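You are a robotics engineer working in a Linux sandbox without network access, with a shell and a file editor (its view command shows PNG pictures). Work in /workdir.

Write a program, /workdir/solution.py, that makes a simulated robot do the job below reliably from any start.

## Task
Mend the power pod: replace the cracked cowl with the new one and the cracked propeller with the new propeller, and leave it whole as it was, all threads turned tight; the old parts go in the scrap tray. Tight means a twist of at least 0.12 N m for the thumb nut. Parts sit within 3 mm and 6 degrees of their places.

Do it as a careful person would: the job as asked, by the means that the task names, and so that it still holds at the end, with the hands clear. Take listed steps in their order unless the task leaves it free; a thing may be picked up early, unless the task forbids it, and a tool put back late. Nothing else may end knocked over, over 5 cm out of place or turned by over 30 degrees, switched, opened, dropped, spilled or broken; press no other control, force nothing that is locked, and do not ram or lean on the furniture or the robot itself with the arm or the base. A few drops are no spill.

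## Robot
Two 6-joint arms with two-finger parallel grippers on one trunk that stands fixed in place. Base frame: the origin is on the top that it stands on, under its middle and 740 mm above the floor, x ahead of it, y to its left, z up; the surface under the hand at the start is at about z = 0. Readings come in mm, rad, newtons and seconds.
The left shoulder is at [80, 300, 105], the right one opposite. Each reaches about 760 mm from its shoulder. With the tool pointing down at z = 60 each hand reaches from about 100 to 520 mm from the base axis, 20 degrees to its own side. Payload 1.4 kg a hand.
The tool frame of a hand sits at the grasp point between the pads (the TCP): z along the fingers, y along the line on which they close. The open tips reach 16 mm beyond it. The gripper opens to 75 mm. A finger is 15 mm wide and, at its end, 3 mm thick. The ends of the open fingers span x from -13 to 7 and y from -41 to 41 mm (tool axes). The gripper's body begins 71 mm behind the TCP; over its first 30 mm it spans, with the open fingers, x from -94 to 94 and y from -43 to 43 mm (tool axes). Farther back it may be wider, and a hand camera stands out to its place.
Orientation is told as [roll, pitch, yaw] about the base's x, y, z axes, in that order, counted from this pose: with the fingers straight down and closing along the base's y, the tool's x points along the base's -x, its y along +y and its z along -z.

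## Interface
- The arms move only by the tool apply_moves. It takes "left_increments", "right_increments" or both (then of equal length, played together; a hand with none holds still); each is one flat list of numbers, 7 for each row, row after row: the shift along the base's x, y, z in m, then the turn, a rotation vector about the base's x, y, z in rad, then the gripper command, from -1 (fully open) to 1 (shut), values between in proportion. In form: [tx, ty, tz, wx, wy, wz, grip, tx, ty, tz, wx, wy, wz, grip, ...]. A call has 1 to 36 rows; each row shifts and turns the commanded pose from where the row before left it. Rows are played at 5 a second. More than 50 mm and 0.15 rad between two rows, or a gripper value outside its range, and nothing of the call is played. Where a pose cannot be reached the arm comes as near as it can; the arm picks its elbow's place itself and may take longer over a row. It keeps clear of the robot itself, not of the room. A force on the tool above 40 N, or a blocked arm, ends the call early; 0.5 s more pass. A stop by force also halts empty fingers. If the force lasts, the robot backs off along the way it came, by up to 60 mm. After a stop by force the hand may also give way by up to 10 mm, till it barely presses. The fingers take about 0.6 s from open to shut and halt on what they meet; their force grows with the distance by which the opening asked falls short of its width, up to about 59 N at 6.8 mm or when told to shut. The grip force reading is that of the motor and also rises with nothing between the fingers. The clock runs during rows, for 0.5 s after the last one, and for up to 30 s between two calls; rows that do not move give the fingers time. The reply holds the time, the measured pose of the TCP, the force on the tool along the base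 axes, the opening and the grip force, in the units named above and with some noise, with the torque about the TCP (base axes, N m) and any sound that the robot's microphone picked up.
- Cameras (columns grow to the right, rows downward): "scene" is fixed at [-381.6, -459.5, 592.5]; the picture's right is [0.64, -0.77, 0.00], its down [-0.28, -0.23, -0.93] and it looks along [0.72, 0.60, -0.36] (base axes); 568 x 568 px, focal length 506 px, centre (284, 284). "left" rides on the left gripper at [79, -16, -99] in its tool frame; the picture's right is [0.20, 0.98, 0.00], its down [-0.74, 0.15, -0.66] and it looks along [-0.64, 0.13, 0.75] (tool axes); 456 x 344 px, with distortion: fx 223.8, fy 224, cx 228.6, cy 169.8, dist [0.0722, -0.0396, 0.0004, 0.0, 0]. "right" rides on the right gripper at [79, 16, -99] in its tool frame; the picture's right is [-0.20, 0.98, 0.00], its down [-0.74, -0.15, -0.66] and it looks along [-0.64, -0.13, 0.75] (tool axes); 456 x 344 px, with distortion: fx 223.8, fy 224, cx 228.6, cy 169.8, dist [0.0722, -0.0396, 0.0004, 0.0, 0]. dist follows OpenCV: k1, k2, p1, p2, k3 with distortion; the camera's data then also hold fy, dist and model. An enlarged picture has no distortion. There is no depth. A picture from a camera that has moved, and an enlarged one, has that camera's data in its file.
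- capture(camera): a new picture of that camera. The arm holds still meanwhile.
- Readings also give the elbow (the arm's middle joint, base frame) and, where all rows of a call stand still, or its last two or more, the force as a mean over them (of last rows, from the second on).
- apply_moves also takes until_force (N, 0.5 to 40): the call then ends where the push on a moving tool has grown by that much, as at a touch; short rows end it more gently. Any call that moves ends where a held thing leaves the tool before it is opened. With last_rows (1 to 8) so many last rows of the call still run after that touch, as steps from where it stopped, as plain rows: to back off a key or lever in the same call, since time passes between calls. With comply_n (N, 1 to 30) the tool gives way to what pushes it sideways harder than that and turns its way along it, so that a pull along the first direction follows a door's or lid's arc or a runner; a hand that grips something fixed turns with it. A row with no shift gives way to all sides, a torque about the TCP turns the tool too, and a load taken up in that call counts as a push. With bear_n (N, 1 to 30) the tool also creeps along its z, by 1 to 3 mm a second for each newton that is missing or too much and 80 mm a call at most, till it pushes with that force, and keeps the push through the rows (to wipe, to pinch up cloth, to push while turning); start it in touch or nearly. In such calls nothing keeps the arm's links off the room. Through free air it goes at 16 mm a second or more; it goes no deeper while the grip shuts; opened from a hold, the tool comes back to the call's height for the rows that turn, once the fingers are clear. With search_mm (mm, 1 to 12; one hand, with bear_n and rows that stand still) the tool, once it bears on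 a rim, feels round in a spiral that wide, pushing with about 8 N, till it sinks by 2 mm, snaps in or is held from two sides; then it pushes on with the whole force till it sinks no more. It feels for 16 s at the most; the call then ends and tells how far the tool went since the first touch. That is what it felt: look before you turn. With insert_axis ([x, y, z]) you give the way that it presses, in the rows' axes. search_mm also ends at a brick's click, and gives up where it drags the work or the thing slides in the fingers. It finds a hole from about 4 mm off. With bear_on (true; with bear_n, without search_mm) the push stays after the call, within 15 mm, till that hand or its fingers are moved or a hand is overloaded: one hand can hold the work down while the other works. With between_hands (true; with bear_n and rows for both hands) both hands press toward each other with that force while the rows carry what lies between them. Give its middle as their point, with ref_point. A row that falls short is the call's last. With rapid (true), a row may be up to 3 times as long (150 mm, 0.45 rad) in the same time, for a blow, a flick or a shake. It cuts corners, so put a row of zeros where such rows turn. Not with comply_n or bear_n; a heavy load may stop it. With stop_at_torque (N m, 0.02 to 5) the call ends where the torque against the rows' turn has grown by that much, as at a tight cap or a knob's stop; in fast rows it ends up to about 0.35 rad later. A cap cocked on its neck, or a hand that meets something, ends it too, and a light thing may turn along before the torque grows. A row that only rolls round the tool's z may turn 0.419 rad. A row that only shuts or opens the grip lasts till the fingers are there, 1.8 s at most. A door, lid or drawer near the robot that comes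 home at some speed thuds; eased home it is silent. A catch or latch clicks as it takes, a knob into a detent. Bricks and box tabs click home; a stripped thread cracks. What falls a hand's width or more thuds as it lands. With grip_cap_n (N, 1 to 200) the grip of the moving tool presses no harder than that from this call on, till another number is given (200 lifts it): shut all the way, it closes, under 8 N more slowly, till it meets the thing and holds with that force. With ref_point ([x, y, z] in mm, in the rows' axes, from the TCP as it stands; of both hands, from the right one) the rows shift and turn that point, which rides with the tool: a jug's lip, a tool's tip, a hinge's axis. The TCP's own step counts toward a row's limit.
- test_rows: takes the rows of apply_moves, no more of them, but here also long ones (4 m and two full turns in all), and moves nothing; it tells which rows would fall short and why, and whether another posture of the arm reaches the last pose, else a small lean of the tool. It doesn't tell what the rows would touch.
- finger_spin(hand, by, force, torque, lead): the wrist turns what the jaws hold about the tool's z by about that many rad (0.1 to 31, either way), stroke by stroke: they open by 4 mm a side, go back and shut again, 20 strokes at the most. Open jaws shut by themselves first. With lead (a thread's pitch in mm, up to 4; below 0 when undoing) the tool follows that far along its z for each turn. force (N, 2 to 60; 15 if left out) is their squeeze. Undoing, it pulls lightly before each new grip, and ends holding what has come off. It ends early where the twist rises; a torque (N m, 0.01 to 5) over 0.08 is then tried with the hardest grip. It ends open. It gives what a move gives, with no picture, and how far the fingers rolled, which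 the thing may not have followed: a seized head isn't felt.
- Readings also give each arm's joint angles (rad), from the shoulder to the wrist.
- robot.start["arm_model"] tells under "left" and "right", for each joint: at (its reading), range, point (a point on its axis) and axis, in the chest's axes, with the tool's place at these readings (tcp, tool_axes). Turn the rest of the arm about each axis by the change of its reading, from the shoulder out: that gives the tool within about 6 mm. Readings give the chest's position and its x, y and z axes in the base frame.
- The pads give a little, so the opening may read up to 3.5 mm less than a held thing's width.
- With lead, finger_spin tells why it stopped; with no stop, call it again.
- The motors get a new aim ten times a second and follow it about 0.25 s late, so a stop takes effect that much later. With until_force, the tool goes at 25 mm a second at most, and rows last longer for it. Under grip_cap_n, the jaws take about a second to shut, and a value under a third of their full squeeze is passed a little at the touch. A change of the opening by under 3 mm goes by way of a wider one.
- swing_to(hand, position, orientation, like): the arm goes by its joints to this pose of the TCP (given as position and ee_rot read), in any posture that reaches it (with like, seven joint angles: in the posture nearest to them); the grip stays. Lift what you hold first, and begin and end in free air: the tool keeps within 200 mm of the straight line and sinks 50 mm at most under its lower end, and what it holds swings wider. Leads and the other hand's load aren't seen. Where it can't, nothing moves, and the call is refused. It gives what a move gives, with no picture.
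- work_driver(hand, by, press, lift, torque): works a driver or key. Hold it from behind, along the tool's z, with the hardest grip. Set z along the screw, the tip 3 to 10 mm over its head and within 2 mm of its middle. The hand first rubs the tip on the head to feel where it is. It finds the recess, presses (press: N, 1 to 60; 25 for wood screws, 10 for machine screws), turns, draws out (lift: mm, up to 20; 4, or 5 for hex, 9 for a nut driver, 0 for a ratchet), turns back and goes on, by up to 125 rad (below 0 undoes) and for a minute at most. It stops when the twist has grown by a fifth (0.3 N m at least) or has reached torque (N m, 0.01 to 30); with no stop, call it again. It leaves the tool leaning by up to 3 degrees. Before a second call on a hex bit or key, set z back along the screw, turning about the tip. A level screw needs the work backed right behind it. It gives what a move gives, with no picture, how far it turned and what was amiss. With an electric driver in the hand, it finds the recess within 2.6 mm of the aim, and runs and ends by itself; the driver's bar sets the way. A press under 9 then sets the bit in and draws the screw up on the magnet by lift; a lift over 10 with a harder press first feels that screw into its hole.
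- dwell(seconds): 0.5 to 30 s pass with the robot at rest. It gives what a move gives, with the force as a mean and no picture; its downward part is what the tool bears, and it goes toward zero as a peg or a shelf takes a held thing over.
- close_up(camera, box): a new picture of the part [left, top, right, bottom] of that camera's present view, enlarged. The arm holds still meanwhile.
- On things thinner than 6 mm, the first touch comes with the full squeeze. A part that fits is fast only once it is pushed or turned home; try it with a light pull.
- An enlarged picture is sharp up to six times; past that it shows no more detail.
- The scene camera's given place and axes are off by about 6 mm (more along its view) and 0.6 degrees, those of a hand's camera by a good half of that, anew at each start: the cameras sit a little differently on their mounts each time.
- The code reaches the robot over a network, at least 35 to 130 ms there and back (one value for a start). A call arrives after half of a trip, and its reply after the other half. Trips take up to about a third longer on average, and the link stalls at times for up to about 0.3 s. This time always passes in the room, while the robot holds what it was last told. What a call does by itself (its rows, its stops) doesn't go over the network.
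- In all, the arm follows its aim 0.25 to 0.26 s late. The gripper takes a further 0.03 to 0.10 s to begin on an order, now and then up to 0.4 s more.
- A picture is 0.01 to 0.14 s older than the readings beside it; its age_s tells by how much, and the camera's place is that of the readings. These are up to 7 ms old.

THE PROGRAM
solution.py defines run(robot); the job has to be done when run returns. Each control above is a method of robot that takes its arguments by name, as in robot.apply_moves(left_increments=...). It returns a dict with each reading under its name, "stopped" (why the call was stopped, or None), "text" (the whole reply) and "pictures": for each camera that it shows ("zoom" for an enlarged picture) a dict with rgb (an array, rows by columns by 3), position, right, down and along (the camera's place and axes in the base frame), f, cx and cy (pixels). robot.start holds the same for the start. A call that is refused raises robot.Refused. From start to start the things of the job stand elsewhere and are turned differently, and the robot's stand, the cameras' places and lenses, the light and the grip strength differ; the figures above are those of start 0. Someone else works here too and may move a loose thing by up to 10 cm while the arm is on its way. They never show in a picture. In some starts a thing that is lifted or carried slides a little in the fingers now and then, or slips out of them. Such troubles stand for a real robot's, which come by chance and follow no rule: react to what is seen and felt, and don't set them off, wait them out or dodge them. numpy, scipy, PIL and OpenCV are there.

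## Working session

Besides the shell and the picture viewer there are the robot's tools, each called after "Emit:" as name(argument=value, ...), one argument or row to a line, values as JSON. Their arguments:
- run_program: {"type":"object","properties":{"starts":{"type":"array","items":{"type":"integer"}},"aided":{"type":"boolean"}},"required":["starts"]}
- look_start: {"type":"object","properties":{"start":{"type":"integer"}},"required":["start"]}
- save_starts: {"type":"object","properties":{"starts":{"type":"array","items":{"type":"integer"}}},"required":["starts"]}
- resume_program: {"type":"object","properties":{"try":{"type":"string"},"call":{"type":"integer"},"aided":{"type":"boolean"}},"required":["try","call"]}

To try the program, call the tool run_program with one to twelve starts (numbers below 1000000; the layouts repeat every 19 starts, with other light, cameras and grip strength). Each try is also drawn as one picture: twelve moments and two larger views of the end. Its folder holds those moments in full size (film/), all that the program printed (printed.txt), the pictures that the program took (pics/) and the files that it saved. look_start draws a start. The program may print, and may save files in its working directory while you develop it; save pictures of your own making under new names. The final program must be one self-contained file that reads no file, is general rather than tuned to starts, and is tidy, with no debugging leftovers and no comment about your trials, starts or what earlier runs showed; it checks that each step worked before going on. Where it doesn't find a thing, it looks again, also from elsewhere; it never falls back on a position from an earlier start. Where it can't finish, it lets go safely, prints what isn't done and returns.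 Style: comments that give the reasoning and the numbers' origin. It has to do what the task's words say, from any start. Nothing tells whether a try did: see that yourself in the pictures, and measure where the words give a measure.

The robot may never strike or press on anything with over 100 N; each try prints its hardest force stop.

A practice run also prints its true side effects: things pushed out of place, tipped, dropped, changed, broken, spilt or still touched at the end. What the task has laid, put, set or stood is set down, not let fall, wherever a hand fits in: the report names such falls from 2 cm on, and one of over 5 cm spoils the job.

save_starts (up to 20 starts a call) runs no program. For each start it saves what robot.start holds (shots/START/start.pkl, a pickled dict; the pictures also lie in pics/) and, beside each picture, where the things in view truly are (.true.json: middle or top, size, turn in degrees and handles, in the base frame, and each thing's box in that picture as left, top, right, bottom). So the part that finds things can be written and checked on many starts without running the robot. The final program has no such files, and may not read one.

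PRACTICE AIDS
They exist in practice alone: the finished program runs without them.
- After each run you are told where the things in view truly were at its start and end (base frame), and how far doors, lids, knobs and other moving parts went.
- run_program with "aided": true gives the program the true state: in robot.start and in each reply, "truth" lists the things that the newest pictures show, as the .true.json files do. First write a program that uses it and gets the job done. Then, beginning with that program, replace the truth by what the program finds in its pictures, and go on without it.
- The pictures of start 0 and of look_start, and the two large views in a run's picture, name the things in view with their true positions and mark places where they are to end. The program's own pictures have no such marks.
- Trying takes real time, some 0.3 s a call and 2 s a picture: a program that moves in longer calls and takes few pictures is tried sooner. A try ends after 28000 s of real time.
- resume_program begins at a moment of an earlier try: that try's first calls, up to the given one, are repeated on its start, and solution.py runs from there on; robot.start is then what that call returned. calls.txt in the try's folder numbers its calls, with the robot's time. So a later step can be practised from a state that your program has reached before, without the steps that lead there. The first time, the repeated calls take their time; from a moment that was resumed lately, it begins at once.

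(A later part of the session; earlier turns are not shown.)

View /tmp/sc0.png

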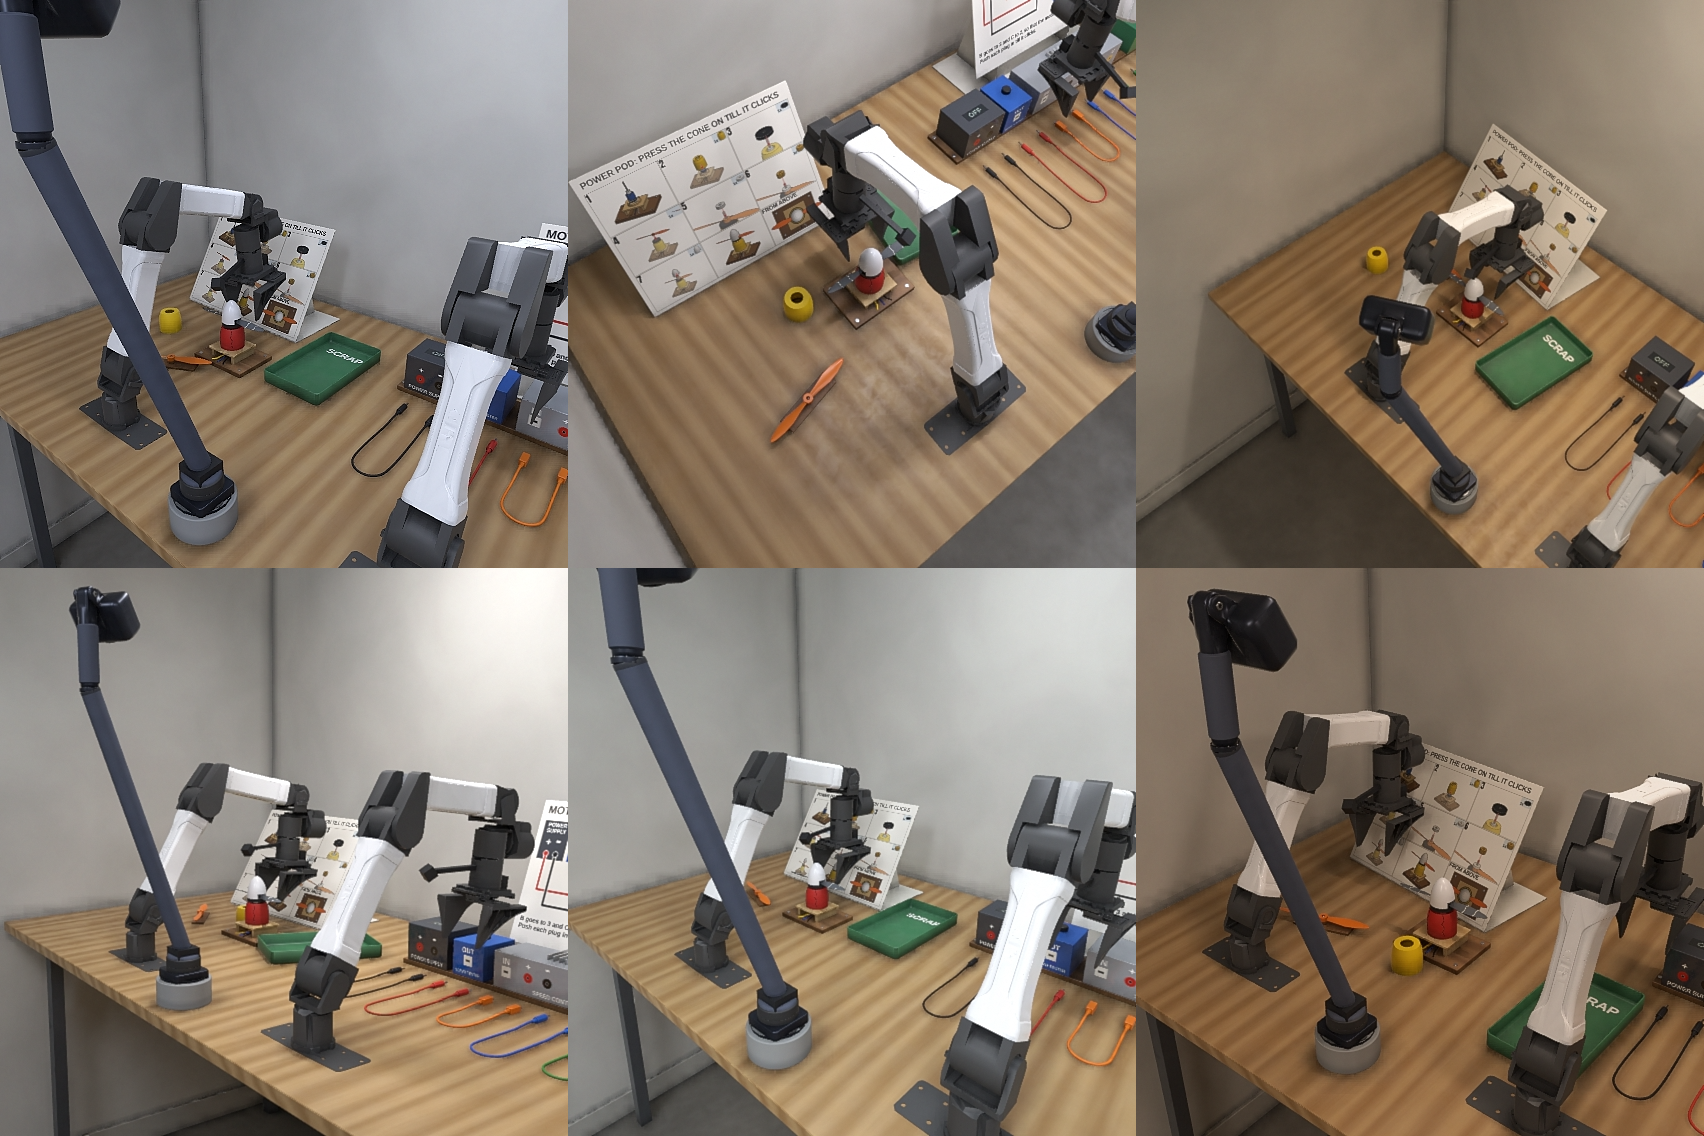

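View /tmp/left.png

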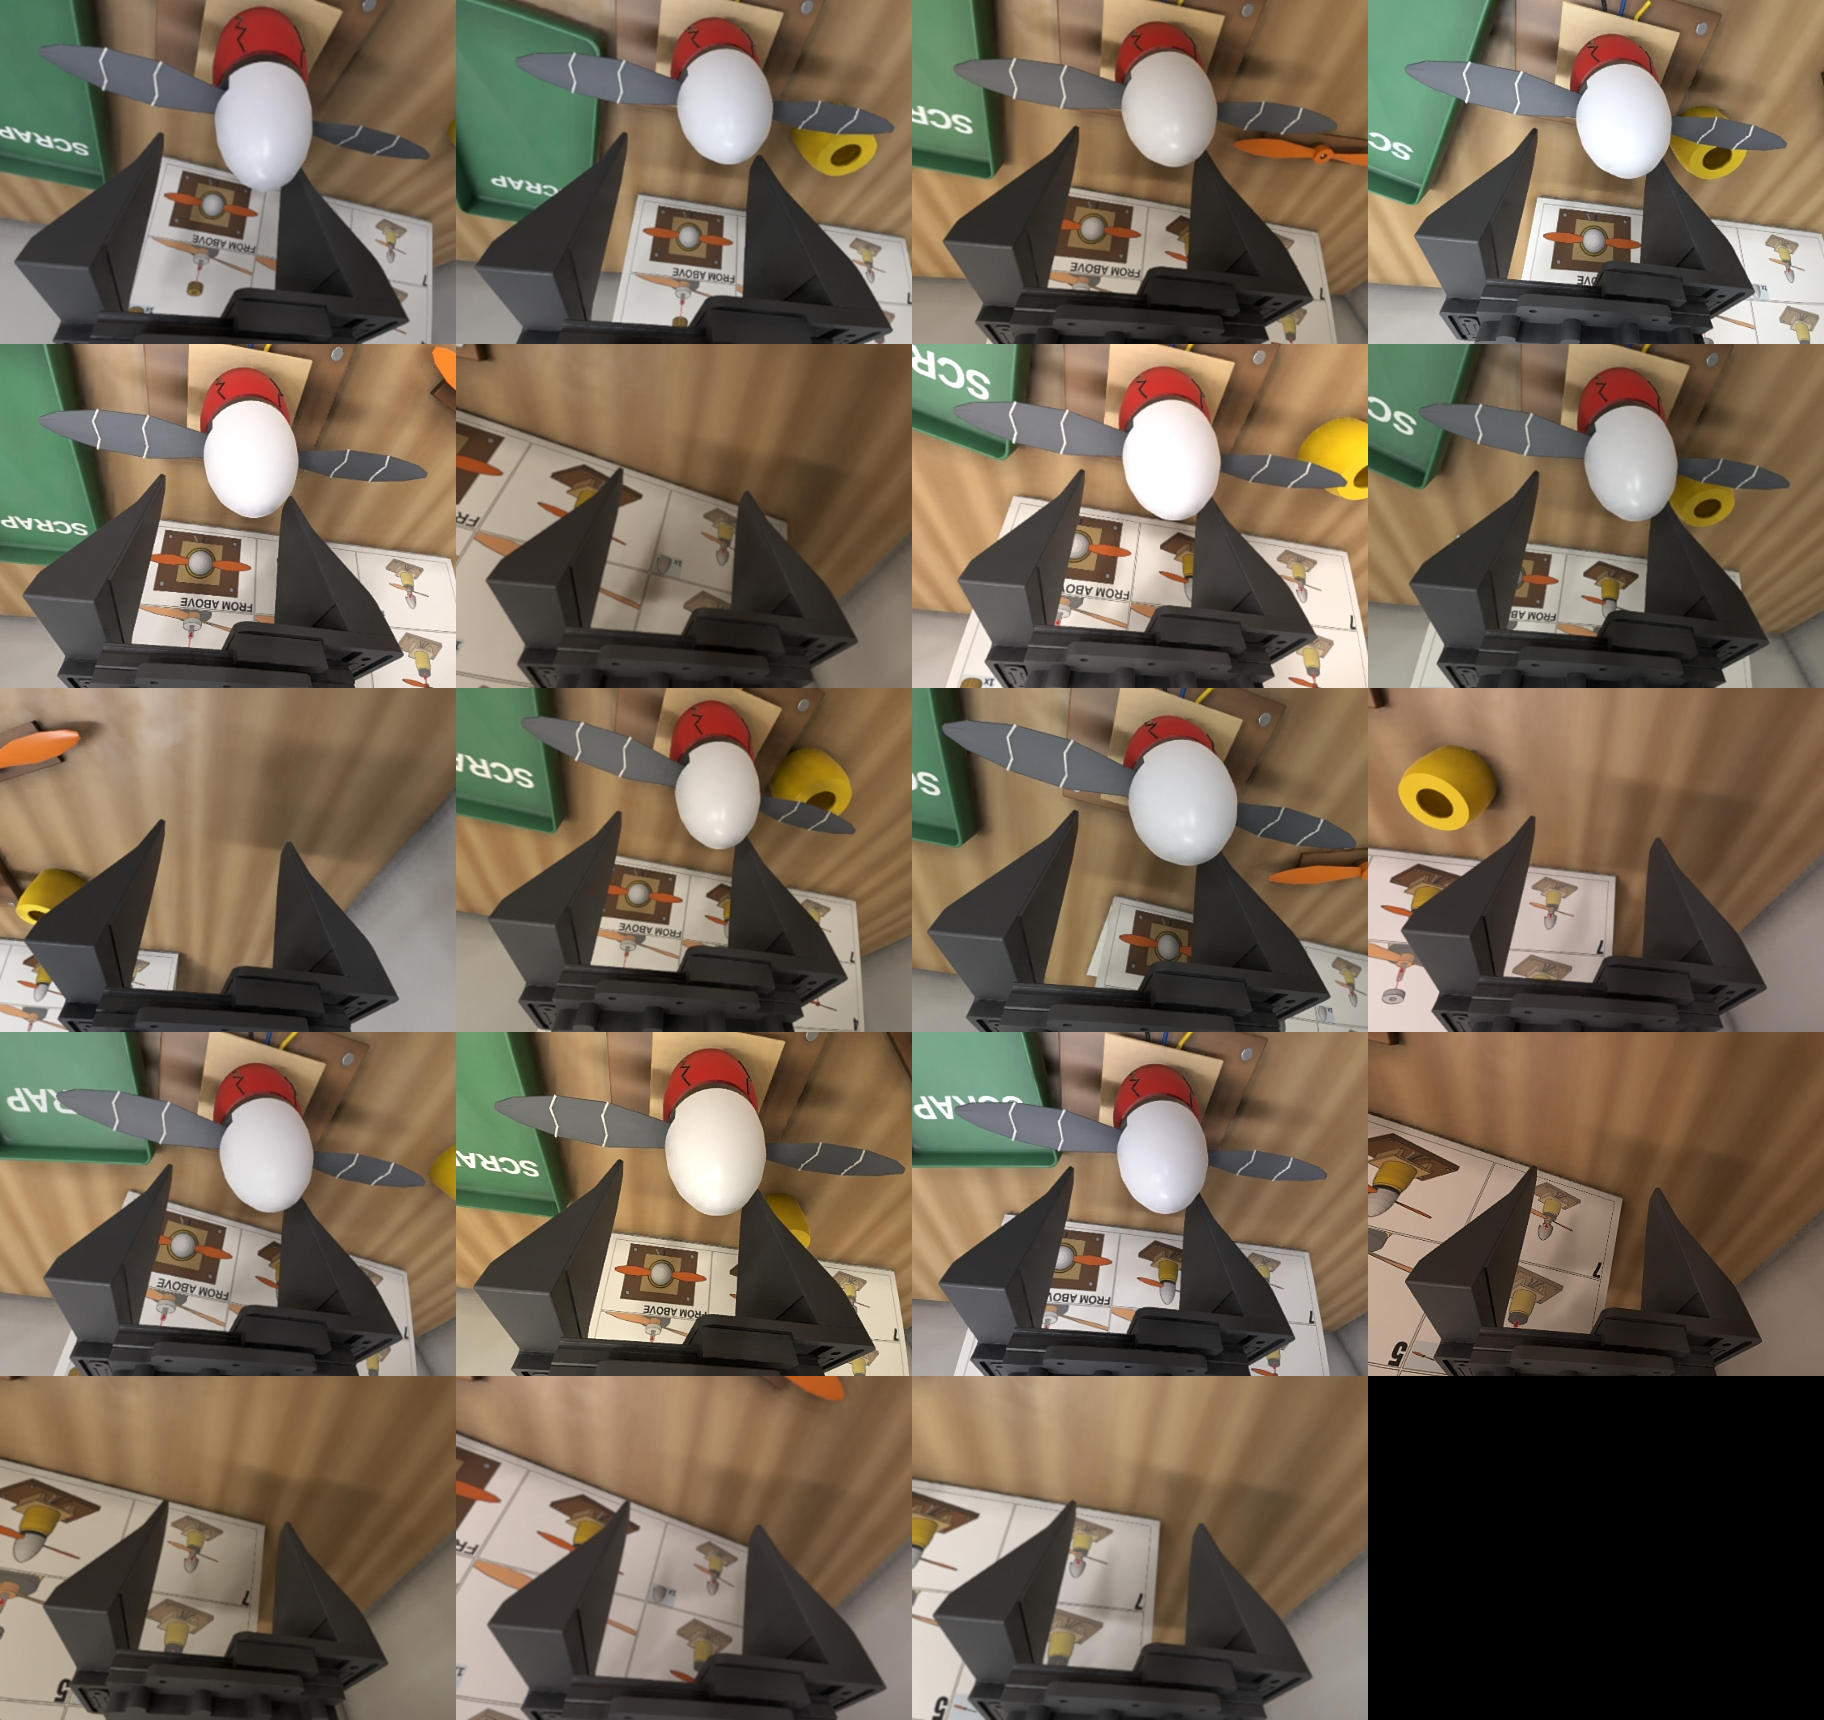

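```bash
cd /workdir; cat > solution.py <<'EOF'
import numpy as np
def run(robot):
    r = robot.apply_moves(left_increments=[0,0,0.04,0,0,0,-1]*2+[0,-0.04,0,0,0,0,-1]*3)
    print(r['text'])
    print({k:(v if k!='pictures' else list(v)) for k,v in r.items() if k!='text'})
    for box in ([0,70,280,350],[10,150,130,270],[70,110,190,230],[140,80,260,200],[40,200,160,320],[100,170,220,290],[160,140,280,260],[250,230,350,330],[190,340,290,450],[200,275,260,335]):
        r = robot.close_up(camera='scene', box=box)
        print(r['text'])
        print({c:{a:(b if a!='rgb' else b.shape) for a,b in p.items()} for c,p in r['pictures'].items()})
    print([m for m in dir(robot) if not m.startswith('_')])
EOF
```

```text
(no output)
```

Emit:
run_program(
  starts=[1],
  aided=true,
)

```text
start 1: the program ran to its end; ended at 2 s after 11 calls; force stops 0; side effects: none; picture: runs/002_start1/film.png
truly, at the start (base frame, mm): new cowl middle [417.0, 441.0, 26.0], turned -155.0 degrees; spinner backplate middle [367.0, 305.0, 95.0], turned -90.0 degrees; new propeller middle [253.0, 534.0, 20.0], turned -77.0 degrees; spinner cone middle [367.0, 305.0, 124.0], turned -90.0 degrees; cracked cowl middle [367.0, 305.0, 62.0], turned -90.0 degrees; cracked propeller middle [367.0, 305.0, 103.0], turned -90.0 degrees; scrap top [483.0, 133.0, 4.0], turned -98.0 degrees; red plug middle [434.0, -275.0, 6.0], turned -90.0 degrees; orange plug middle [430.0, -330.0, 6.0], turned -90.0 degrees; red plug middle [434.0, -215.0, 6.0], turned -90.0 degrees; red lead middle [313.0, -245.0, 3.0]; black plug middle [434.0, -160.0, 6.0], turned -90.0 degrees; scrap tray middle [483.0, 133.0, 15.0], turned -98.0 degrees; black lead middle [313.0, -130.0, 3.0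]; black plug middle [434.0, -100.0, 6.0], turned -90.0 degrees; leaflet middle [657.0, 460.0, 133.0], turned -93.0 degrees
truly, at the end (base frame, mm): new cowl middle [417.0, 441.0, 26.0], turned -155.0 degrees; spinner backplate middle [367.0, 305.0, 95.0], turned -90.0 degrees; new propeller middle [253.0, 534.0, 20.0], turned -77.0 degrees; spinner cone middle [367.0, 305.0, 124.0], turned -90.0 degrees; cracked cowl middle [367.0, 305.0, 62.0], turned -90.0 degrees; cracked propeller middle [367.0, 305.0, 103.0], turned -90.0 degrees; scrap top [483.0, 133.0, 4.0], turned -98.0 degrees; red plug middle [434.0, -275.0, 6.0], turned -90.0 degrees; orange plug middle [430.0, -330.0, 6.0], turned -90.0 degrees; red plug middle [434.0, -215.0, 6.0], turned -90.0 degrees; red lead middle [313.0, -245.0, 3.0]; black plug middle [434.0, -160.0, 6.0], turned -90.0 degrees; black lead middle [313.0, -130.0, 3.0]; black plug middle [434.0, -100.0, 6.0], turned -90.0 degrees; scrap tray middle [483.0, 133.0, 15.0], turned -98.0 degrees; leaflet middle [657.0, 460.0, 133.0], turned -93.0 degrees
 and cy of its own
{'zoom': {'position': array([ -33. ,  661.5, 1010.2]), 'right': array([-0.6134, -0.7898,  0.    ]), 'down': array([-0.6951,  0.5399, -0.4747]), 'along': array([ 0.3749, -0.2912, -0.8801]), 'f': 2681.5, 'cx': 1012.9, 'cy': 823.6, 'age_s': 0.108, 'rgb': (568, 568, 3)}}
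4.73 times; it has an f, cx and cy of its own
{'zoom': {'position': array([ -33. ,  661.5, 1010.2]), 'right': array([-0.6134, -0.7898,  0.    ]), 'down': array([-0.6951,  0.5399, -0.4747]), 'along': array([ 0.3749, -0.2912, -0.8801]), 'f': 2681.5, 'cx': 681.6, 'cy': 965.6, 'age_s': 0.095, 'rgb': (568, 568, 3)}}
4.73 times; it has an f, cx and cy of its own
{'zoom': {'position': array([ -33. ,  661.5, 1010.2]), 'right': array([-0.6134, -0.7898,  0.    ]), 'down': array([-0.6951,  0.5399, -0.4747]), 'along': array([ 0.3749, -0.2912, -0.8801]), 'f': 2681.5, 'cx': 1154.9, 'cy': 397.6, 'age_s': 0.095, 'rgb': (568, 568, 3)}}
4.73 times; it has an f, cx and cy of its own
{'zoom': {'position': array([ -33. ,  661.5, 1010.2]), 'right': array([-0.6134, -0.7898,  0.    ]), 'down': array([-0.6951,  0.5399, -0.4747]), 'along': array([ 0.3749, -0.2912, -0.8801]), 'f': 2681.5, 'cx': 870.9, 'cy': 539.6, 'age_s': 0.105, 'rgb': (568, 568, 3)}}
4.73 times; it has an f, cx and cy of its own
{'zoom': {'position': array([ -33. ,  661.5, 1010.2]), 'right': array([-0.6134, -0.7898,  0.    ]), 'down': array([-0.6951,  0.5399, -0.4747]), 'along': array([ 0.3749, -0.2912, -0.8801]), 'f': 2681.5, 'cx': 586.9, 'cy': 681.6, 'age_s': 0.082, 'rgb': (568, 568, 3)}}
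5.68 times; it has an f, cx and cy of its own
{'zoom': {'position': array([ -33. ,  661.5, 1010.2]), 'right': array([-0.6134, -0.7898,  0.    ]), 'down': array([-0.6951,  0.5399, -0.4747]), 'along': array([ 0.3749, -0.2912, -0.8801]), 'f': 3217.8, 'cx': 193.1, 'cy': 306.7, 'age_s': 0.082, 'rgb': (568, 568, 3)}}
5.16 times; it has an f, cx and cy of its own
{'zoom': {'position': array([ -33. ,  661.5, 1010.2]), 'right': array([-0.6134, -0.7898,  0.    ]), 'down': array([-0.6951,  0.5399, -0.4747]), 'along': array([ 0.3749, -0.2912, -0.8801]), 'f': 2925.2, 'cx': 511.2, 'cy': -289.2, 'age_s': 0.082, 'rgb': (568, 568, 3)}}
9.47 times; it has an f, cx and cy of its own
{'zoom': {'position': array([ -33. ,  661.5, 1010.2]), 'right': array([-0.6134, -0.7898,  0.    ]), 'down': array([-0.6951,  0.5399, -0.4747]), 'along': array([ 0.3749, -0.2912, -0.8801]), 'f': 5363.0, 'cx': 795.2, 'cy': 85.2, 'age_s': 0.092, 'rgb': (568, 568, 3)}}
['Refused', 'start']
```

```bash
cd /workdir; ls -R runs/002_start1; head -60 runs/002_start1/printed.txt; cat runs/002_start1/calls.txt; python3 -c "
from PIL import Image
import glob
fs=sorted(glob.glob('runs/002_start1/pics/*zoom*.png'))
W=Image.new('RGB',(568*3,568*2))
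for i,f in enumerate(fs[1:7]): W.paste(Image.open(f),((i%3)*568,(i//3)*568))
W.save('/tmp/a.png')
W=Image.new('RGB',(568*2,568*2))
for i,f in enumerate(fs[:1]+fs[7:]): W.paste(Image.open(f),((i%2)*568,(i//2)*568))
W.save('/tmp/b.png')
"
```

```text
runs/002_start1:
calls.txt
film
film.png
pics
printed.txt
solution.py

runs/002_start1/film:
00_0s.png
01_0s.png
02_0s.png
03_0s.png
04_0s.png
05_0s.png
06_2s.png
07_2s.png
08_2s.png
09_2s.png
10_2s.png
11_2s.png

runs/002_start1/pics:
000_left.json
000_left.png
000_right.json
000_right.png
000_scene.json
000_scene.png
002_zoom.json
002_zoom.png
003_zoom.json
003_zoom.png
004_zoom.json
004_zoom.png
005_zoom.json
005_zoom.png
006_zoom.json
006_zoom.png
007_zoom.json
007_zoom.png
008_zoom.json
008_zoom.png
009_zoom.json
009_zoom.png
010_zoom.json
010_zoom.png
011_zoom.json
011_zoom.png
time_s: 0.8
left_position: [397.9, 295.8, 149.3]
left_ee_rot: [-0.007, 0.013, 0.0]
left_force: [-3.8, -0.6, -2.2]
left_torque: [0.01, -0.09, -0.02]
left_finger_gap: 74.8
left_gripper_force: 0.1
left_joint angles: [0.007, 0.459, 0.0, 1.162, 1.532, 1.564, 0.009]
left_elbow: [197.3, 299.4, 343.6]
left hand out of reach, approached as far as the arm can: row 1 (row 1: joint 4 at its end (1 is at the shoulder); short by 18.0 mm and 0.0 rad)
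right_position: [398.4, -296.0, 124.9]
right_ee_rot: [0.009, 0.033, 0.0]
right_force: [-0.3, 0.9, 0.4]
right_torque: [0.0, -0.04, 0.02]
right_finger_gap: 75.2
right_gripper_force: 0.0
right_joint angles: [0.007, 0.469, 0.0, 1.25, 1.456, 1.562, 0.007]
right_elbow: [200.2, -296.6, 339.7]
left joints allow a turn about the tool's z of: [2.094, -2.094]
chest position: [-0.1, -0.2, 104.9]
chest axes: [[1.0, 0.0, 0.0], [0.0, 1.0, 0.0], [0.0, 0.0, 1.0]]
{'stopped': None, 'time_s': 0.8, 'left_position': [397.9, 295.8, 149.3], 'left_ee_rot': [-0.007, 0.013, 0.0], 'left_force': [-3.8, -0.6, -2.2], 'left_torque': [0.01, -0.09, -0.02], 'left_finger_gap': 74.8, 'left_gripper_force': 0.1, 'left_joint angles': [0.007, 0.459, 0.0, 1.162, 1.532, 1.564, 0.009], 'left_elbow': [197.3, 299.4, 343.6], 'left hand out of reach, approached as far as the arm can': 'row 1 (row 1: joint 4 at its end (1 is at the shoulder); short by 18.0 mm and 0.0 rad)', 'right_position': [398.4, -296.0, 124.9], 'right_ee_rot': [0.009, 0.033, 0.0], 'right_force': [-0.3, 0.9, 0.4], 'right_torque': [0.0, -0.04, 0.02], 'right_finger_gap': 75.2, 'right_gripper_force': 0.0, 'right_joint angles': [0.007, 0.469, 0.0, 1.25, 1.456, 1.562, 0.007], 'right_elbow': [200.2, -296.6, 339.7], "left joints allow a turn about the tool's z of": [2.094, -2.094], 'chest position': [-0.1, -0.2, 104.9], 'chest axes': [[1.0, 0.0, 0.0], [0.0, 1.0, 0.0], [0.0, 0.0, 1.0]], 'truth': [{'name': 'new cowl', 'centre': [417.0, 441.0, 26.0], 'size': [57.0, 57.0, 51.0], 'yaw': -155.0, 'tilt': 0, 'foot_top_z': [0.0, 51.0]}, {'name': 'spinner backplate', 'centre': [367.0, 305.0, 95.0], 'size': [46.0, 46.0, 8.0], 'yaw': -90.0, 'tilt': 0, 'foot_top_z': [91.0, 99.0]}, {'name': 'new propeller', 'centre': [253.0, 534.0, 20.0], 'size': [196.0, 19.0, 9.0], 'yaw':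 -77.0, 'tilt': 0, 'foot_top_z': [15.0, 24.0]}, {'name': 'spinner cone', 'centre': [367.0, 305.0, 124.0], 'size': [45.0, 46.0, 50.0], 'yaw': -90.0, 'tilt': 0, 'foot_top_z': [99.0, 149.0]}, {'name': 'cracked cowl', 'centre': [367.0, 305.0, 62.0], 'size': [57.0, 57.0, 51.0], 'yaw': -90.0, 'tilt': 0, 'foot_top_z': [36.0, 87.0]}, {'name': 'cracked propeller', 'centre': [367.0, 305.0, 103.0], 'size': [196.0, 19.0, 9.0], 'yaw': -90.0, 'tilt': 0, 'foot_top_z': [99.0, 108.0]}, {'name': 'scrap', 'top': [483.0, 133.0, 4.0], 'size': [144.0, 244.0], 'yaw': -98.0}, {'name': 'red plug', 'centre': [434.0, -275.0, 6.0], 'size': [11.0, 11.0, 50.0], 'yaw': -90.0, 'tilt': 90, 'foot_top_z': [0.0, 11.0]}, {'name': 'orange plug', 'centre': [430.0, -330.0, 6.0], 'size': [12.0, 12.0, 42.0], 'yaw': -90.0, 'tilt': 90, 'foot_top_z': [0.0, 12.0]}, {'name': 'red plug', 'centre': [434.0, -215.0, 6.0], 'size': [11.0, 11.0, 50.0], 'yaw': -90.0, 'tilt': 90, 'foot_top_z': [0.0, 11.0]}, {'name': 'red lead', 'centre': [313.0, -245.0, 3.0], 'corners': [[236.0, -265.0, 2.0], [411.0, -275.0, 6.0], [411.0, -215.0, 6.0], [236.0, -225.0, 2.0]], 'top_z': 6.0}, {'name': 'black plug', 'centre': [434.0, -160.0, 6.0], 'size': [11.0, 11.0, 50.0], 'yaw': -90.0, 'tilt': 90, 'foot_top_z': [0.0, 11.0]}, {'name': 'black lead', 'centre': [313.0, -130.0, 3.0], 'corners': [[236.0, -150.0, 2.0], [411.0, -160.0, 6.0], [411.0, -100.0, 6.0], [236.0, -110.0, 2.0]], 'top_z': 6.0}, {'name': 'black plug', 'centre': [434.0, -100.0, 6.0], 'size': [11.0, 11.0, 50.0], 'yaw': -90.0, 'tilt': 90, 'foot_top_z': [0.0, 11.0]}, {'name': 'scrap tray', 'centre': [483.0, 133.0, 15.0], 'size': [150.0, 250.0, 30.0], 'yaw': -98.0, 'tilt': 0, 'foot_top_z': [0.0, 30.0]}, {'name': 'leaflet', 'centre': [657.0, 460.0, 133.0], 'size': [420.0, 193.0, 265.0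], 'yaw': -93.0, 'tilt': 0, 'foot_top_z': [0.0, 265.0]}], 'pictures': []}
2.03 times; it has an f, cx and cy of its own
{'zoom': {'position': array([ -33. ,  661.5, 1010.2]), 'right': array([-0.6134, -0.7898,  0.    ]), 'down': array([-0.6951,  0.5399, -0.4747]), 'along': array([ 0.3749, -0.2912, -0.8801]), 'f': 1149.2, 'cx': 576.1, 'cy': 434.1, 'age_s': 0.078, 'rgb': (568, 568, 3)}}
4.73 times; it has an f, cx and cy of its own
{'zoom': {'position': array([ -33. ,  661.5, 1010.2]), 'right': array([-0.6134, -0.7898,  0.    ]), 'down': array([-0.6951,  0.5399, -0.4747]), 'along': array([ 0.3749, -0.2912, -0.8801]), 'f': 2681.5, 'cx': 1296.9, 'cy': 634.3, 'age_s': 0.078, 'rgb': (568, 568, 3)}}
4.73 times; it has an f, cx and cy of its own
{'zoom': {'position': array([ -33. ,  661.5, 1010.2]), 'right': array([-0.6134, -0.7898,  0.    ]), 'down': array([-0.6951,  0.5399, -0.4747]), 'along': array([ 0.3749, -0.2912, -0.8801]), 'f': 2681.5, 'cx': 1012.9, 'cy': 823.6, 'age_s': 0.108, 'rgb': (568, 568, 3)}}
4.73 times; it has an f, cx and cy of its own
{'zoom': {'position': array([ -33. ,  661.5, 1010.2]), 'right': array([-0.6134, -0.7898,  0.    ]), 'down': array([-0.6951,  0.5399, -0.4747]), 'along': array([ 0.3749, -0.2912, -0.8801]), 'f': 2681.5, 'cx': 681.6, 'cy': 965.6, 'age_s': 0.095, 'rgb': (568, 568, 3)}}
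4.73 times; it has an f, cx and cy of its own
{'zoom': {'position': array([ -33. ,  661.5, 1010.2]), 'right': array([-0.6134, -0.7898,  0.    ]), 'down': array([-0.6951,  0.5399, -0.4747]), 'along': array([ 0.3749, -0.2912, -0.8801]), 'f': 2681.5, 'cx': 1154.9, 'cy': 397.6, 'age_s': 0.095, 'rgb': (568, 568, 3)}}
4.73 times; it has an f, cx and cy of its own
{'zoom': {'position': array([ -33. ,  661.5, 1010.2]), 'right': array([-0.6134, -0.7898,  0.    ]), 'down': array([-0.6951,  0.5399, -0.4747]), 'along': array([ 0.3749, -0.2912, -0.8801]), 'f': 2681.5, 'cx': 870.9, 'cy': 539.6, 'age_s': 0.105, 'rgb': (568, 568, 3)}}
4.73 times; it has an f, cx and cy of its own
{'zoom': {'position': array([ -33. ,  661.5, 1010.2]), 'right': array([-0.6134, -0.7898,  0.    ]), 'down': array([-0.6951,  0.5399, -0.4747]), 'along': array([ 0.3749, -0.2912, -0.8801]), 'f': 2681.5, 'cx': 586.9, 'cy': 681.6, 'age_s': 0.082, 'rgb': (568, 568, 3)}}
5.68 times; it has an f, cx and cy of its own
{'zoom': {'position': array([ -33. ,  661.5, 1010.2]), 'right': array([-0.6134, -0.7898,  0.    ]), 'down': array([-0.6951,  0.5399, -0.4747]), 'along': array([ 0.3749, -0.2912, -0.8801]), 'f': 3217.8, 'cx': 193.1, 'cy': 306.7, 'age_s': 0.082, 'rgb': (568, 568, 3)}}
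5.16 times; it has an f, cx and cy of its own
{'zoom': {'position': array([ -33. ,  661.5, 1010.2]), 'right': array([-0.6134, -0.7898,  0.    ]), 'down': array([-0.6951,  0.5399, -0.4747]), 'along': array([ 0.3749, -0.2912, -0.8801]), 'f': 2925.2, 'cx': 511.2, 'cy': -289.2, 'age_s': 0.082, 'rgb': (568, 568, 3)}}
9.47 times; it has an f, cx and cy of its own
{'zoom': {'position': array([ -33. ,  661.5, 1010.2]), 'right': array([-0.6134, -0.7898,  0.    ]), 'down': array([-0.6951,  0.5399, -0.4747]), 'along': array([ 0.3749, -0.2912, -0.8801]), 'f': 5363.0, 'cx': 795.2, 'cy': 85.2, 'age_s': 0.092, 'rgb': (568, 568, 3)}}
['Refused', 'start']
1 0.8 s apply_moves
2 0.9 s close_up
3 1.0 s close_up
4 1.1 s close_up
5 1.2 s close_up
6 1.3 s close_up
7 1.4 s close_up
8 1.6 s close_up
9 1.7 s close_up
10 1.8 s close_up
11 1.9 s close_up
```

View /tmp/a.png

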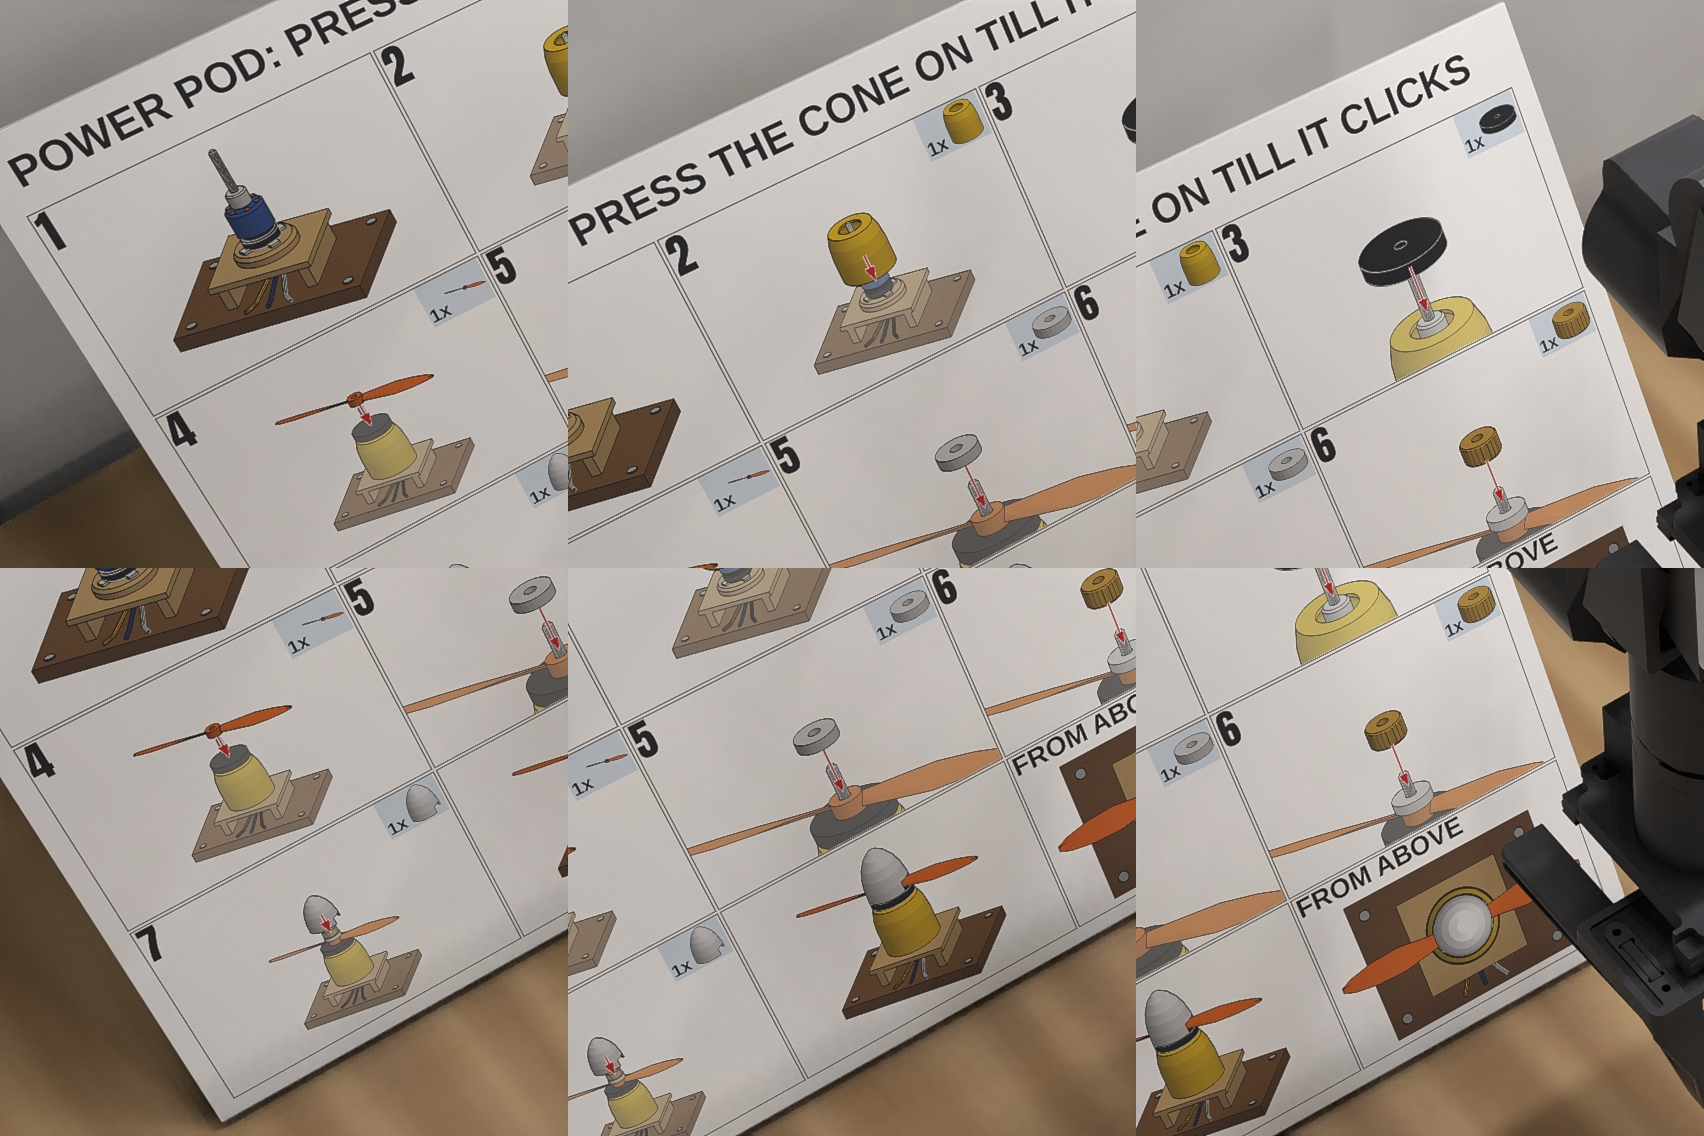

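View /tmp/b.png

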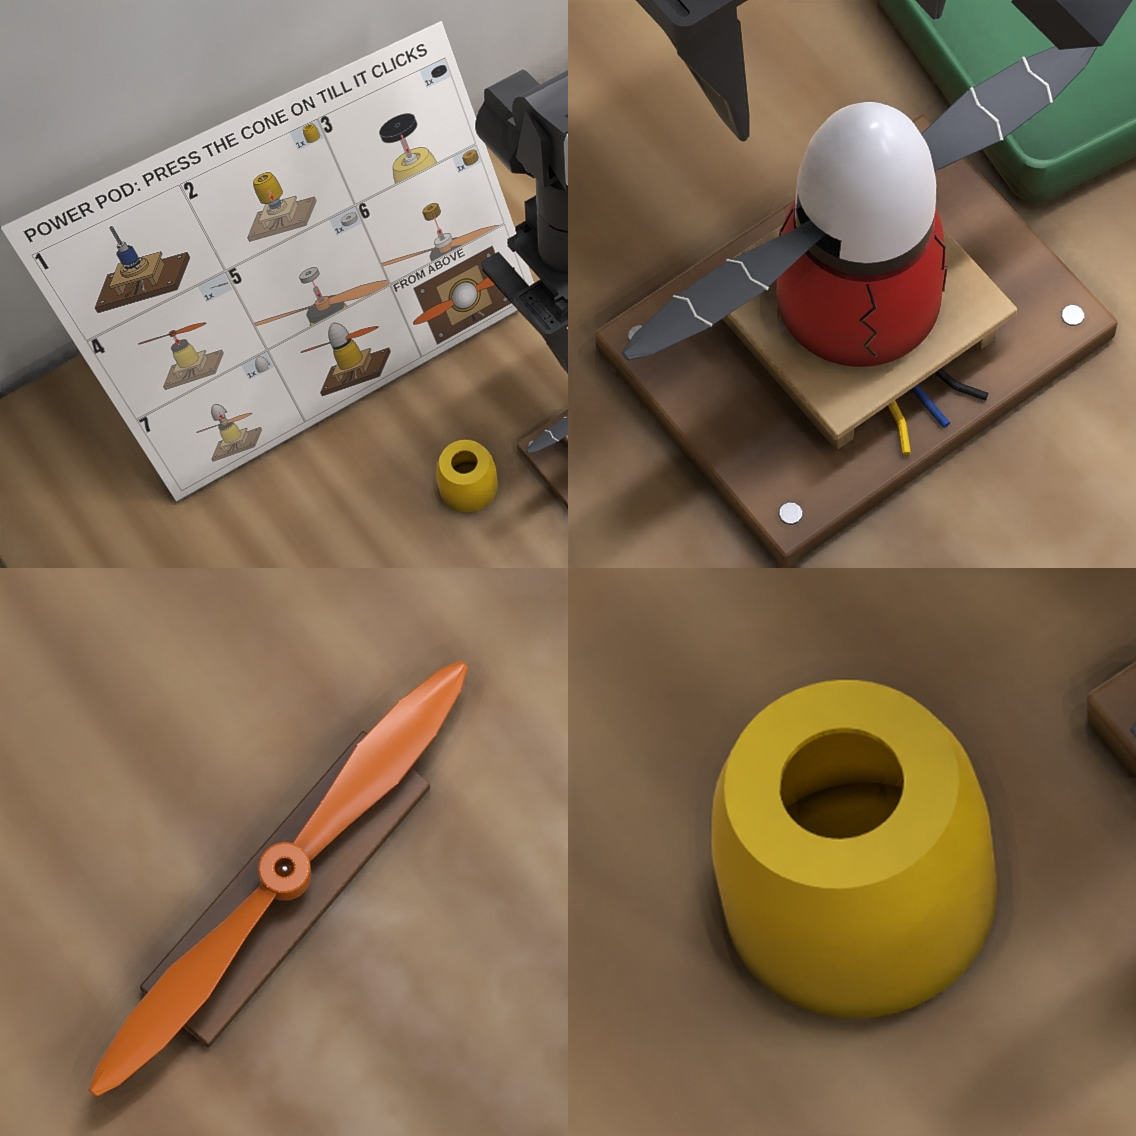

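```bash
mkdir -p /workdir/dev; cd /workdir/dev; cat > kin.py <<'EOF'
import numpy as np, pickle
from scipy.spatial.transform import Rotation as Rot
from scipy.optimize import least_squares
R0=np.diag([-1.,1,-1])
class Arm:
    def __init__(s,start,side):
        m=start['arm_model'][side]
        s.at=np.array(m['at']); s.rng=np.array(m['range']); s.pt=np.array(m['point']); s.ax=np.array(m['axis'])
        s.tcp=np.array(m['tcp']); s.R=np.array(m['tool_axes']).T
        s.ch=np.array(start['chest position'])
        s.idx=[0,1,3,4,5,6]
    def fk(s,q):
        p=s.tcp.copy(); R=s.R.copy()
        for j in s.idx[::-1]:
            r=Rot.from_rotvec(s.ax[j]/np.linalg.norm(s.ax[j])*(q[j]-s.at[j])).as_matrix()
            p=s.pt[j]+r@(p-s.pt[j]); R=r@R
        return p+s.ch,R
    def ik(s,p,R,q0=None):
        q=s.at.copy() if q0 is None else q0.copy()
        def f(x):
            q[s.idx]=x
            pp,RR=s.fk(q)
            return np.r_[pp-p,200*Rot.from_matrix(RR@R.T).as_rotvec()]
        r=least_squares(f,q[s.idx].copy())
        q[s.idx]=r.x
        return q,np.linalg.norm(r.fun)
    def margin(s,q):
        return np.min(np.minimum(q-s.rng[:,0],s.rng[:,1]-q)[s.idx])
if __name__=='__main__':
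    d=pickle.load(open('../shots/0/start.pkl','rb'))
    a=Arm(d,'left')
    for pitch in (0,5,10,15,20,30):
        out=[]
        for r in (80,120,160,200,250,307,355,400,450,500,550):
            zs=[]
            R=Rot.from_euler('y',-pitch,degrees=True).as_matrix()@R0
            q=None
            for z in range(0,400,5):
                q,e=a.ik(np.array([60+r,300,z]),R,q)
                if e<.1 and a.margin(q)>0: zs.append(z)
            out.append((r,min(zs),max(zs)) if zs else (r,None))
        print(pitch,out)
    print(a.ik(np.array([367,305,120]),R0))
    for s in range(19):
        d=pickle.load(open(f'../shots/{s}/start.pkl','rb')); print(s,d['chest position'],d['arm_model']['left']['point'][0],d['left_joint angles'],d['left_ee_rot'])
EOF
python3 kin.py
```

```text
0 [(80, 0, 135), (120, 0, 155), (160, 0, 170), (200, 0, 175), (250, 0, 175), (307, 0, 165), (355, 0, 145), (400, 0, 110), (450, 0, 50), (500, None), (550, None)]
5 [(80, 0, 145), (120, 0, 170), (160, 0, 185), (200, 0, 195), (250, 0, 195), (307, 0, 185), (355, 0, 170), (400, 0, 140), (450, 0, 90), (500, None), (550, None)]
10 [(80, 0, 150), (120, 0, 180), (160, 0, 200), (200, 0, 210), (250, 0, 215), (307, 0, 210), (355, 0, 195), (400, 0, 170), (450, 0, 130), (500, 0, 45), (550, None)]
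15 [(80, 0, 160), (120, 0, 195), (160, 0, 215), (200, 0, 230), (250, 0, 235), (307, 0, 235), (355, 0, 220), (400, 0, 200), (450, 0, 160), (500, 0, 95), (550, None)]
20 [(80, 0, 170), (120, 0, 210), (160, 0, 230), (200, 0, 250), (250, 0, 260), (307, 0, 255), (355, 0, 245), (400, 0, 230), (450, 0, 195), (500, 0, 135), (550, 0, 30)]
30 [(80, 0, 200), (120, 0, 245), (160, 0, 270), (200, 0, 290), (250, 0, 300), (307, 0, 305), (355, 0, 295), (400, 0, 280), (450, 0, 250), (500, 0, 200), (550, 0, 130)]
(array([-0.01425785,  0.30289049,  0.        ,  1.49657035,  1.34207604,
        1.5707626 , -0.01421016]), np.float64(1.1244523838240402e-13))
0 [0.1, -0.0, 105.4] [60.0, 300.0, -40.9] [0.007, 0.45, 0.0, 1.304, 1.408, 1.564, 0.007] [-0.007, 0.021, 0.0]
1 [-0.1, -0.2, 104.9] [60.0, 300.0, -40.9] [0.007, 0.452, 0.0, 1.276, 1.433, 1.564, 0.009] [-0.007, 0.019, 0.002]
2 [0.0, -0.1, 105.1] [60.0, 300.0, -40.9] [0.007, 0.449, 0.0, 1.33, 1.379, 1.566, 0.007] [-0.005, 0.016, 0.0]
3 [-0.1, 0.1, 105.0] [60.0, 300.0, -40.9] [0.003, 0.456, 0.0, 1.361, 1.347, 1.576, 0.003] [0.005, 0.023, 0.0]
4 [-0.1, 0.1, 104.9] [60.0, 300.0, -40.9] [0.007, 0.447, 0.0, 1.328, 1.382, 1.576, 0.002] [0.005, 0.016, -0.005]
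5 [-0.0, 0.0, 104.9] [60.0, 300.0, -40.9] [0.007, 0.447, 0.0, 1.342, 1.365, 1.564, 0.007] [-0.007, 0.012, 0.0]
6 [0.0, -0.0, 104.9] [60.0, 300.0, -40.9] [0.0, 0.449, 0.0, 1.356, 1.354, 1.566, 0.007] [-0.005, 0.018, 0.007]
7 [0.0, -0.0, 104.9] [60.0, 300.0, -40.9] [0.007, 0.447, 0.0, 1.332, 1.386, 1.566, 0.009] [-0.005, 0.023, 0.002]
8 [-0.1, -0.0, 104.8] [60.0, 300.0, -40.9] [-1.086, 0.374, 0.0, 1.44, 1.319, 1.574, -1.082] [0.011, 0.0, 0.004]
9 [0.0, -0.1, 105.0] [60.0, 300.0, -40.9] [0.007, 0.452, 0.0, 1.272, 1.442, 1.564, 0.007] [-0.007, 0.023, 0.0]
10 [-0.3, -0.2, 104.8] [60.0, 300.0, -40.9] [0.002, 0.449, 0.0, 1.368, 1.34, 1.557, 0.005] [-0.014, 0.018, 0.004]
11 [0.0, 0.1, 105.0] [60.0, 300.0, -40.9] [0.007, 0.447, 0.0, 1.339, 1.374, 1.566, 0.009] [-0.003, 0.017, 0.001]
12 [-0.0, 0.0, 104.8] [60.0, 300.0, -40.9] [0.005, 0.449, 0.0, 1.332, 1.379, 1.566, 0.007] [-0.005, 0.019, 0.002]
13 [0.2, 0.0, 105.0] [60.0, 300.0, -40.9] [0.007, 0.452, 0.0, 1.328, 1.393, 1.574, 0.005] [0.003, 0.032, -0.002]
14 [0.1, 0.0, 105.1] [60.0, 300.0, -40.9] [0.007, 0.449, 0.0, 1.33, 1.381, 1.564, 0.009] [-0.006, 0.019, 0.002]
15 [-0.0, -0.1, 105.1] [60.0, 300.0, -40.9] [0.007, 0.445, 0.0, 1.333, 1.377, 1.562, 0.007] [-0.007, 0.014, 0.0]
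16 [-0.0, -0.1, 104.8] [60.0, 300.0, -40.9] [0.007, 0.447, 0.0, 1.333, 1.379, 1.564, 0.007] [-0.007, 0.017, 0.0]
17 [0.1, -0.1, 104.9] [60.0, 300.0, -40.9] [0.007, 0.449, 0.0, 1.288, 1.417, 1.566, 0.007] [-0.004, 0.012, 0.0]
18 [-0.1, -0.2, 105.1] [60.0, 300.0, -40.9] [0.007, 0.445, 0.0, 1.363, 1.351, 1.564, 0.005] [-0.007, 0.019, -0.001]
```

```bash
cd /workdir; cat > solution.py <<'EOF'
import numpy as np
def run(robot):
    def show(tag,r):
        print(tag, r['time_s'], r['left_position'], r['left_ee_rot'], r['left_force'], r['left_joint angles'], r['stopped'])
    show('start',robot.start)
    for i in range(3):
        show('zero',robot.apply_moves(left_increments=[0,0,0,0,0,0,-1]))
    show('in',robot.apply_moves(left_increments=[-0.03,0,0,0,0,0,-1]))
    for i in range(2):
        show('zero',robot.apply_moves(left_increments=[0,0,0,0,0,0,-1]))
    for ax in range(3):
        for sg,n in ((1,8),(-1,16),(1,8)):
            for i in range(n):
                v=[0]*6+[-1]; v[ax]=0.002*sg
                show(f'ax{ax} {sg}',robot.apply_moves(left_increments=v))
    for ax in range(3,6):
        for sg,n in ((1,4),(-1,8),(1,4)):
            for i in range(n):
                v=[0]*6+[-1]; v[ax]=0.01*sg
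                show(f'ax{ax} {sg}',robot.apply_moves(left_increments=v))
    import os,sys
    print(os.getcwd(), os.path.exists('/workdir/dev/kin.py'))
EOF
```

```text
(no output)
```

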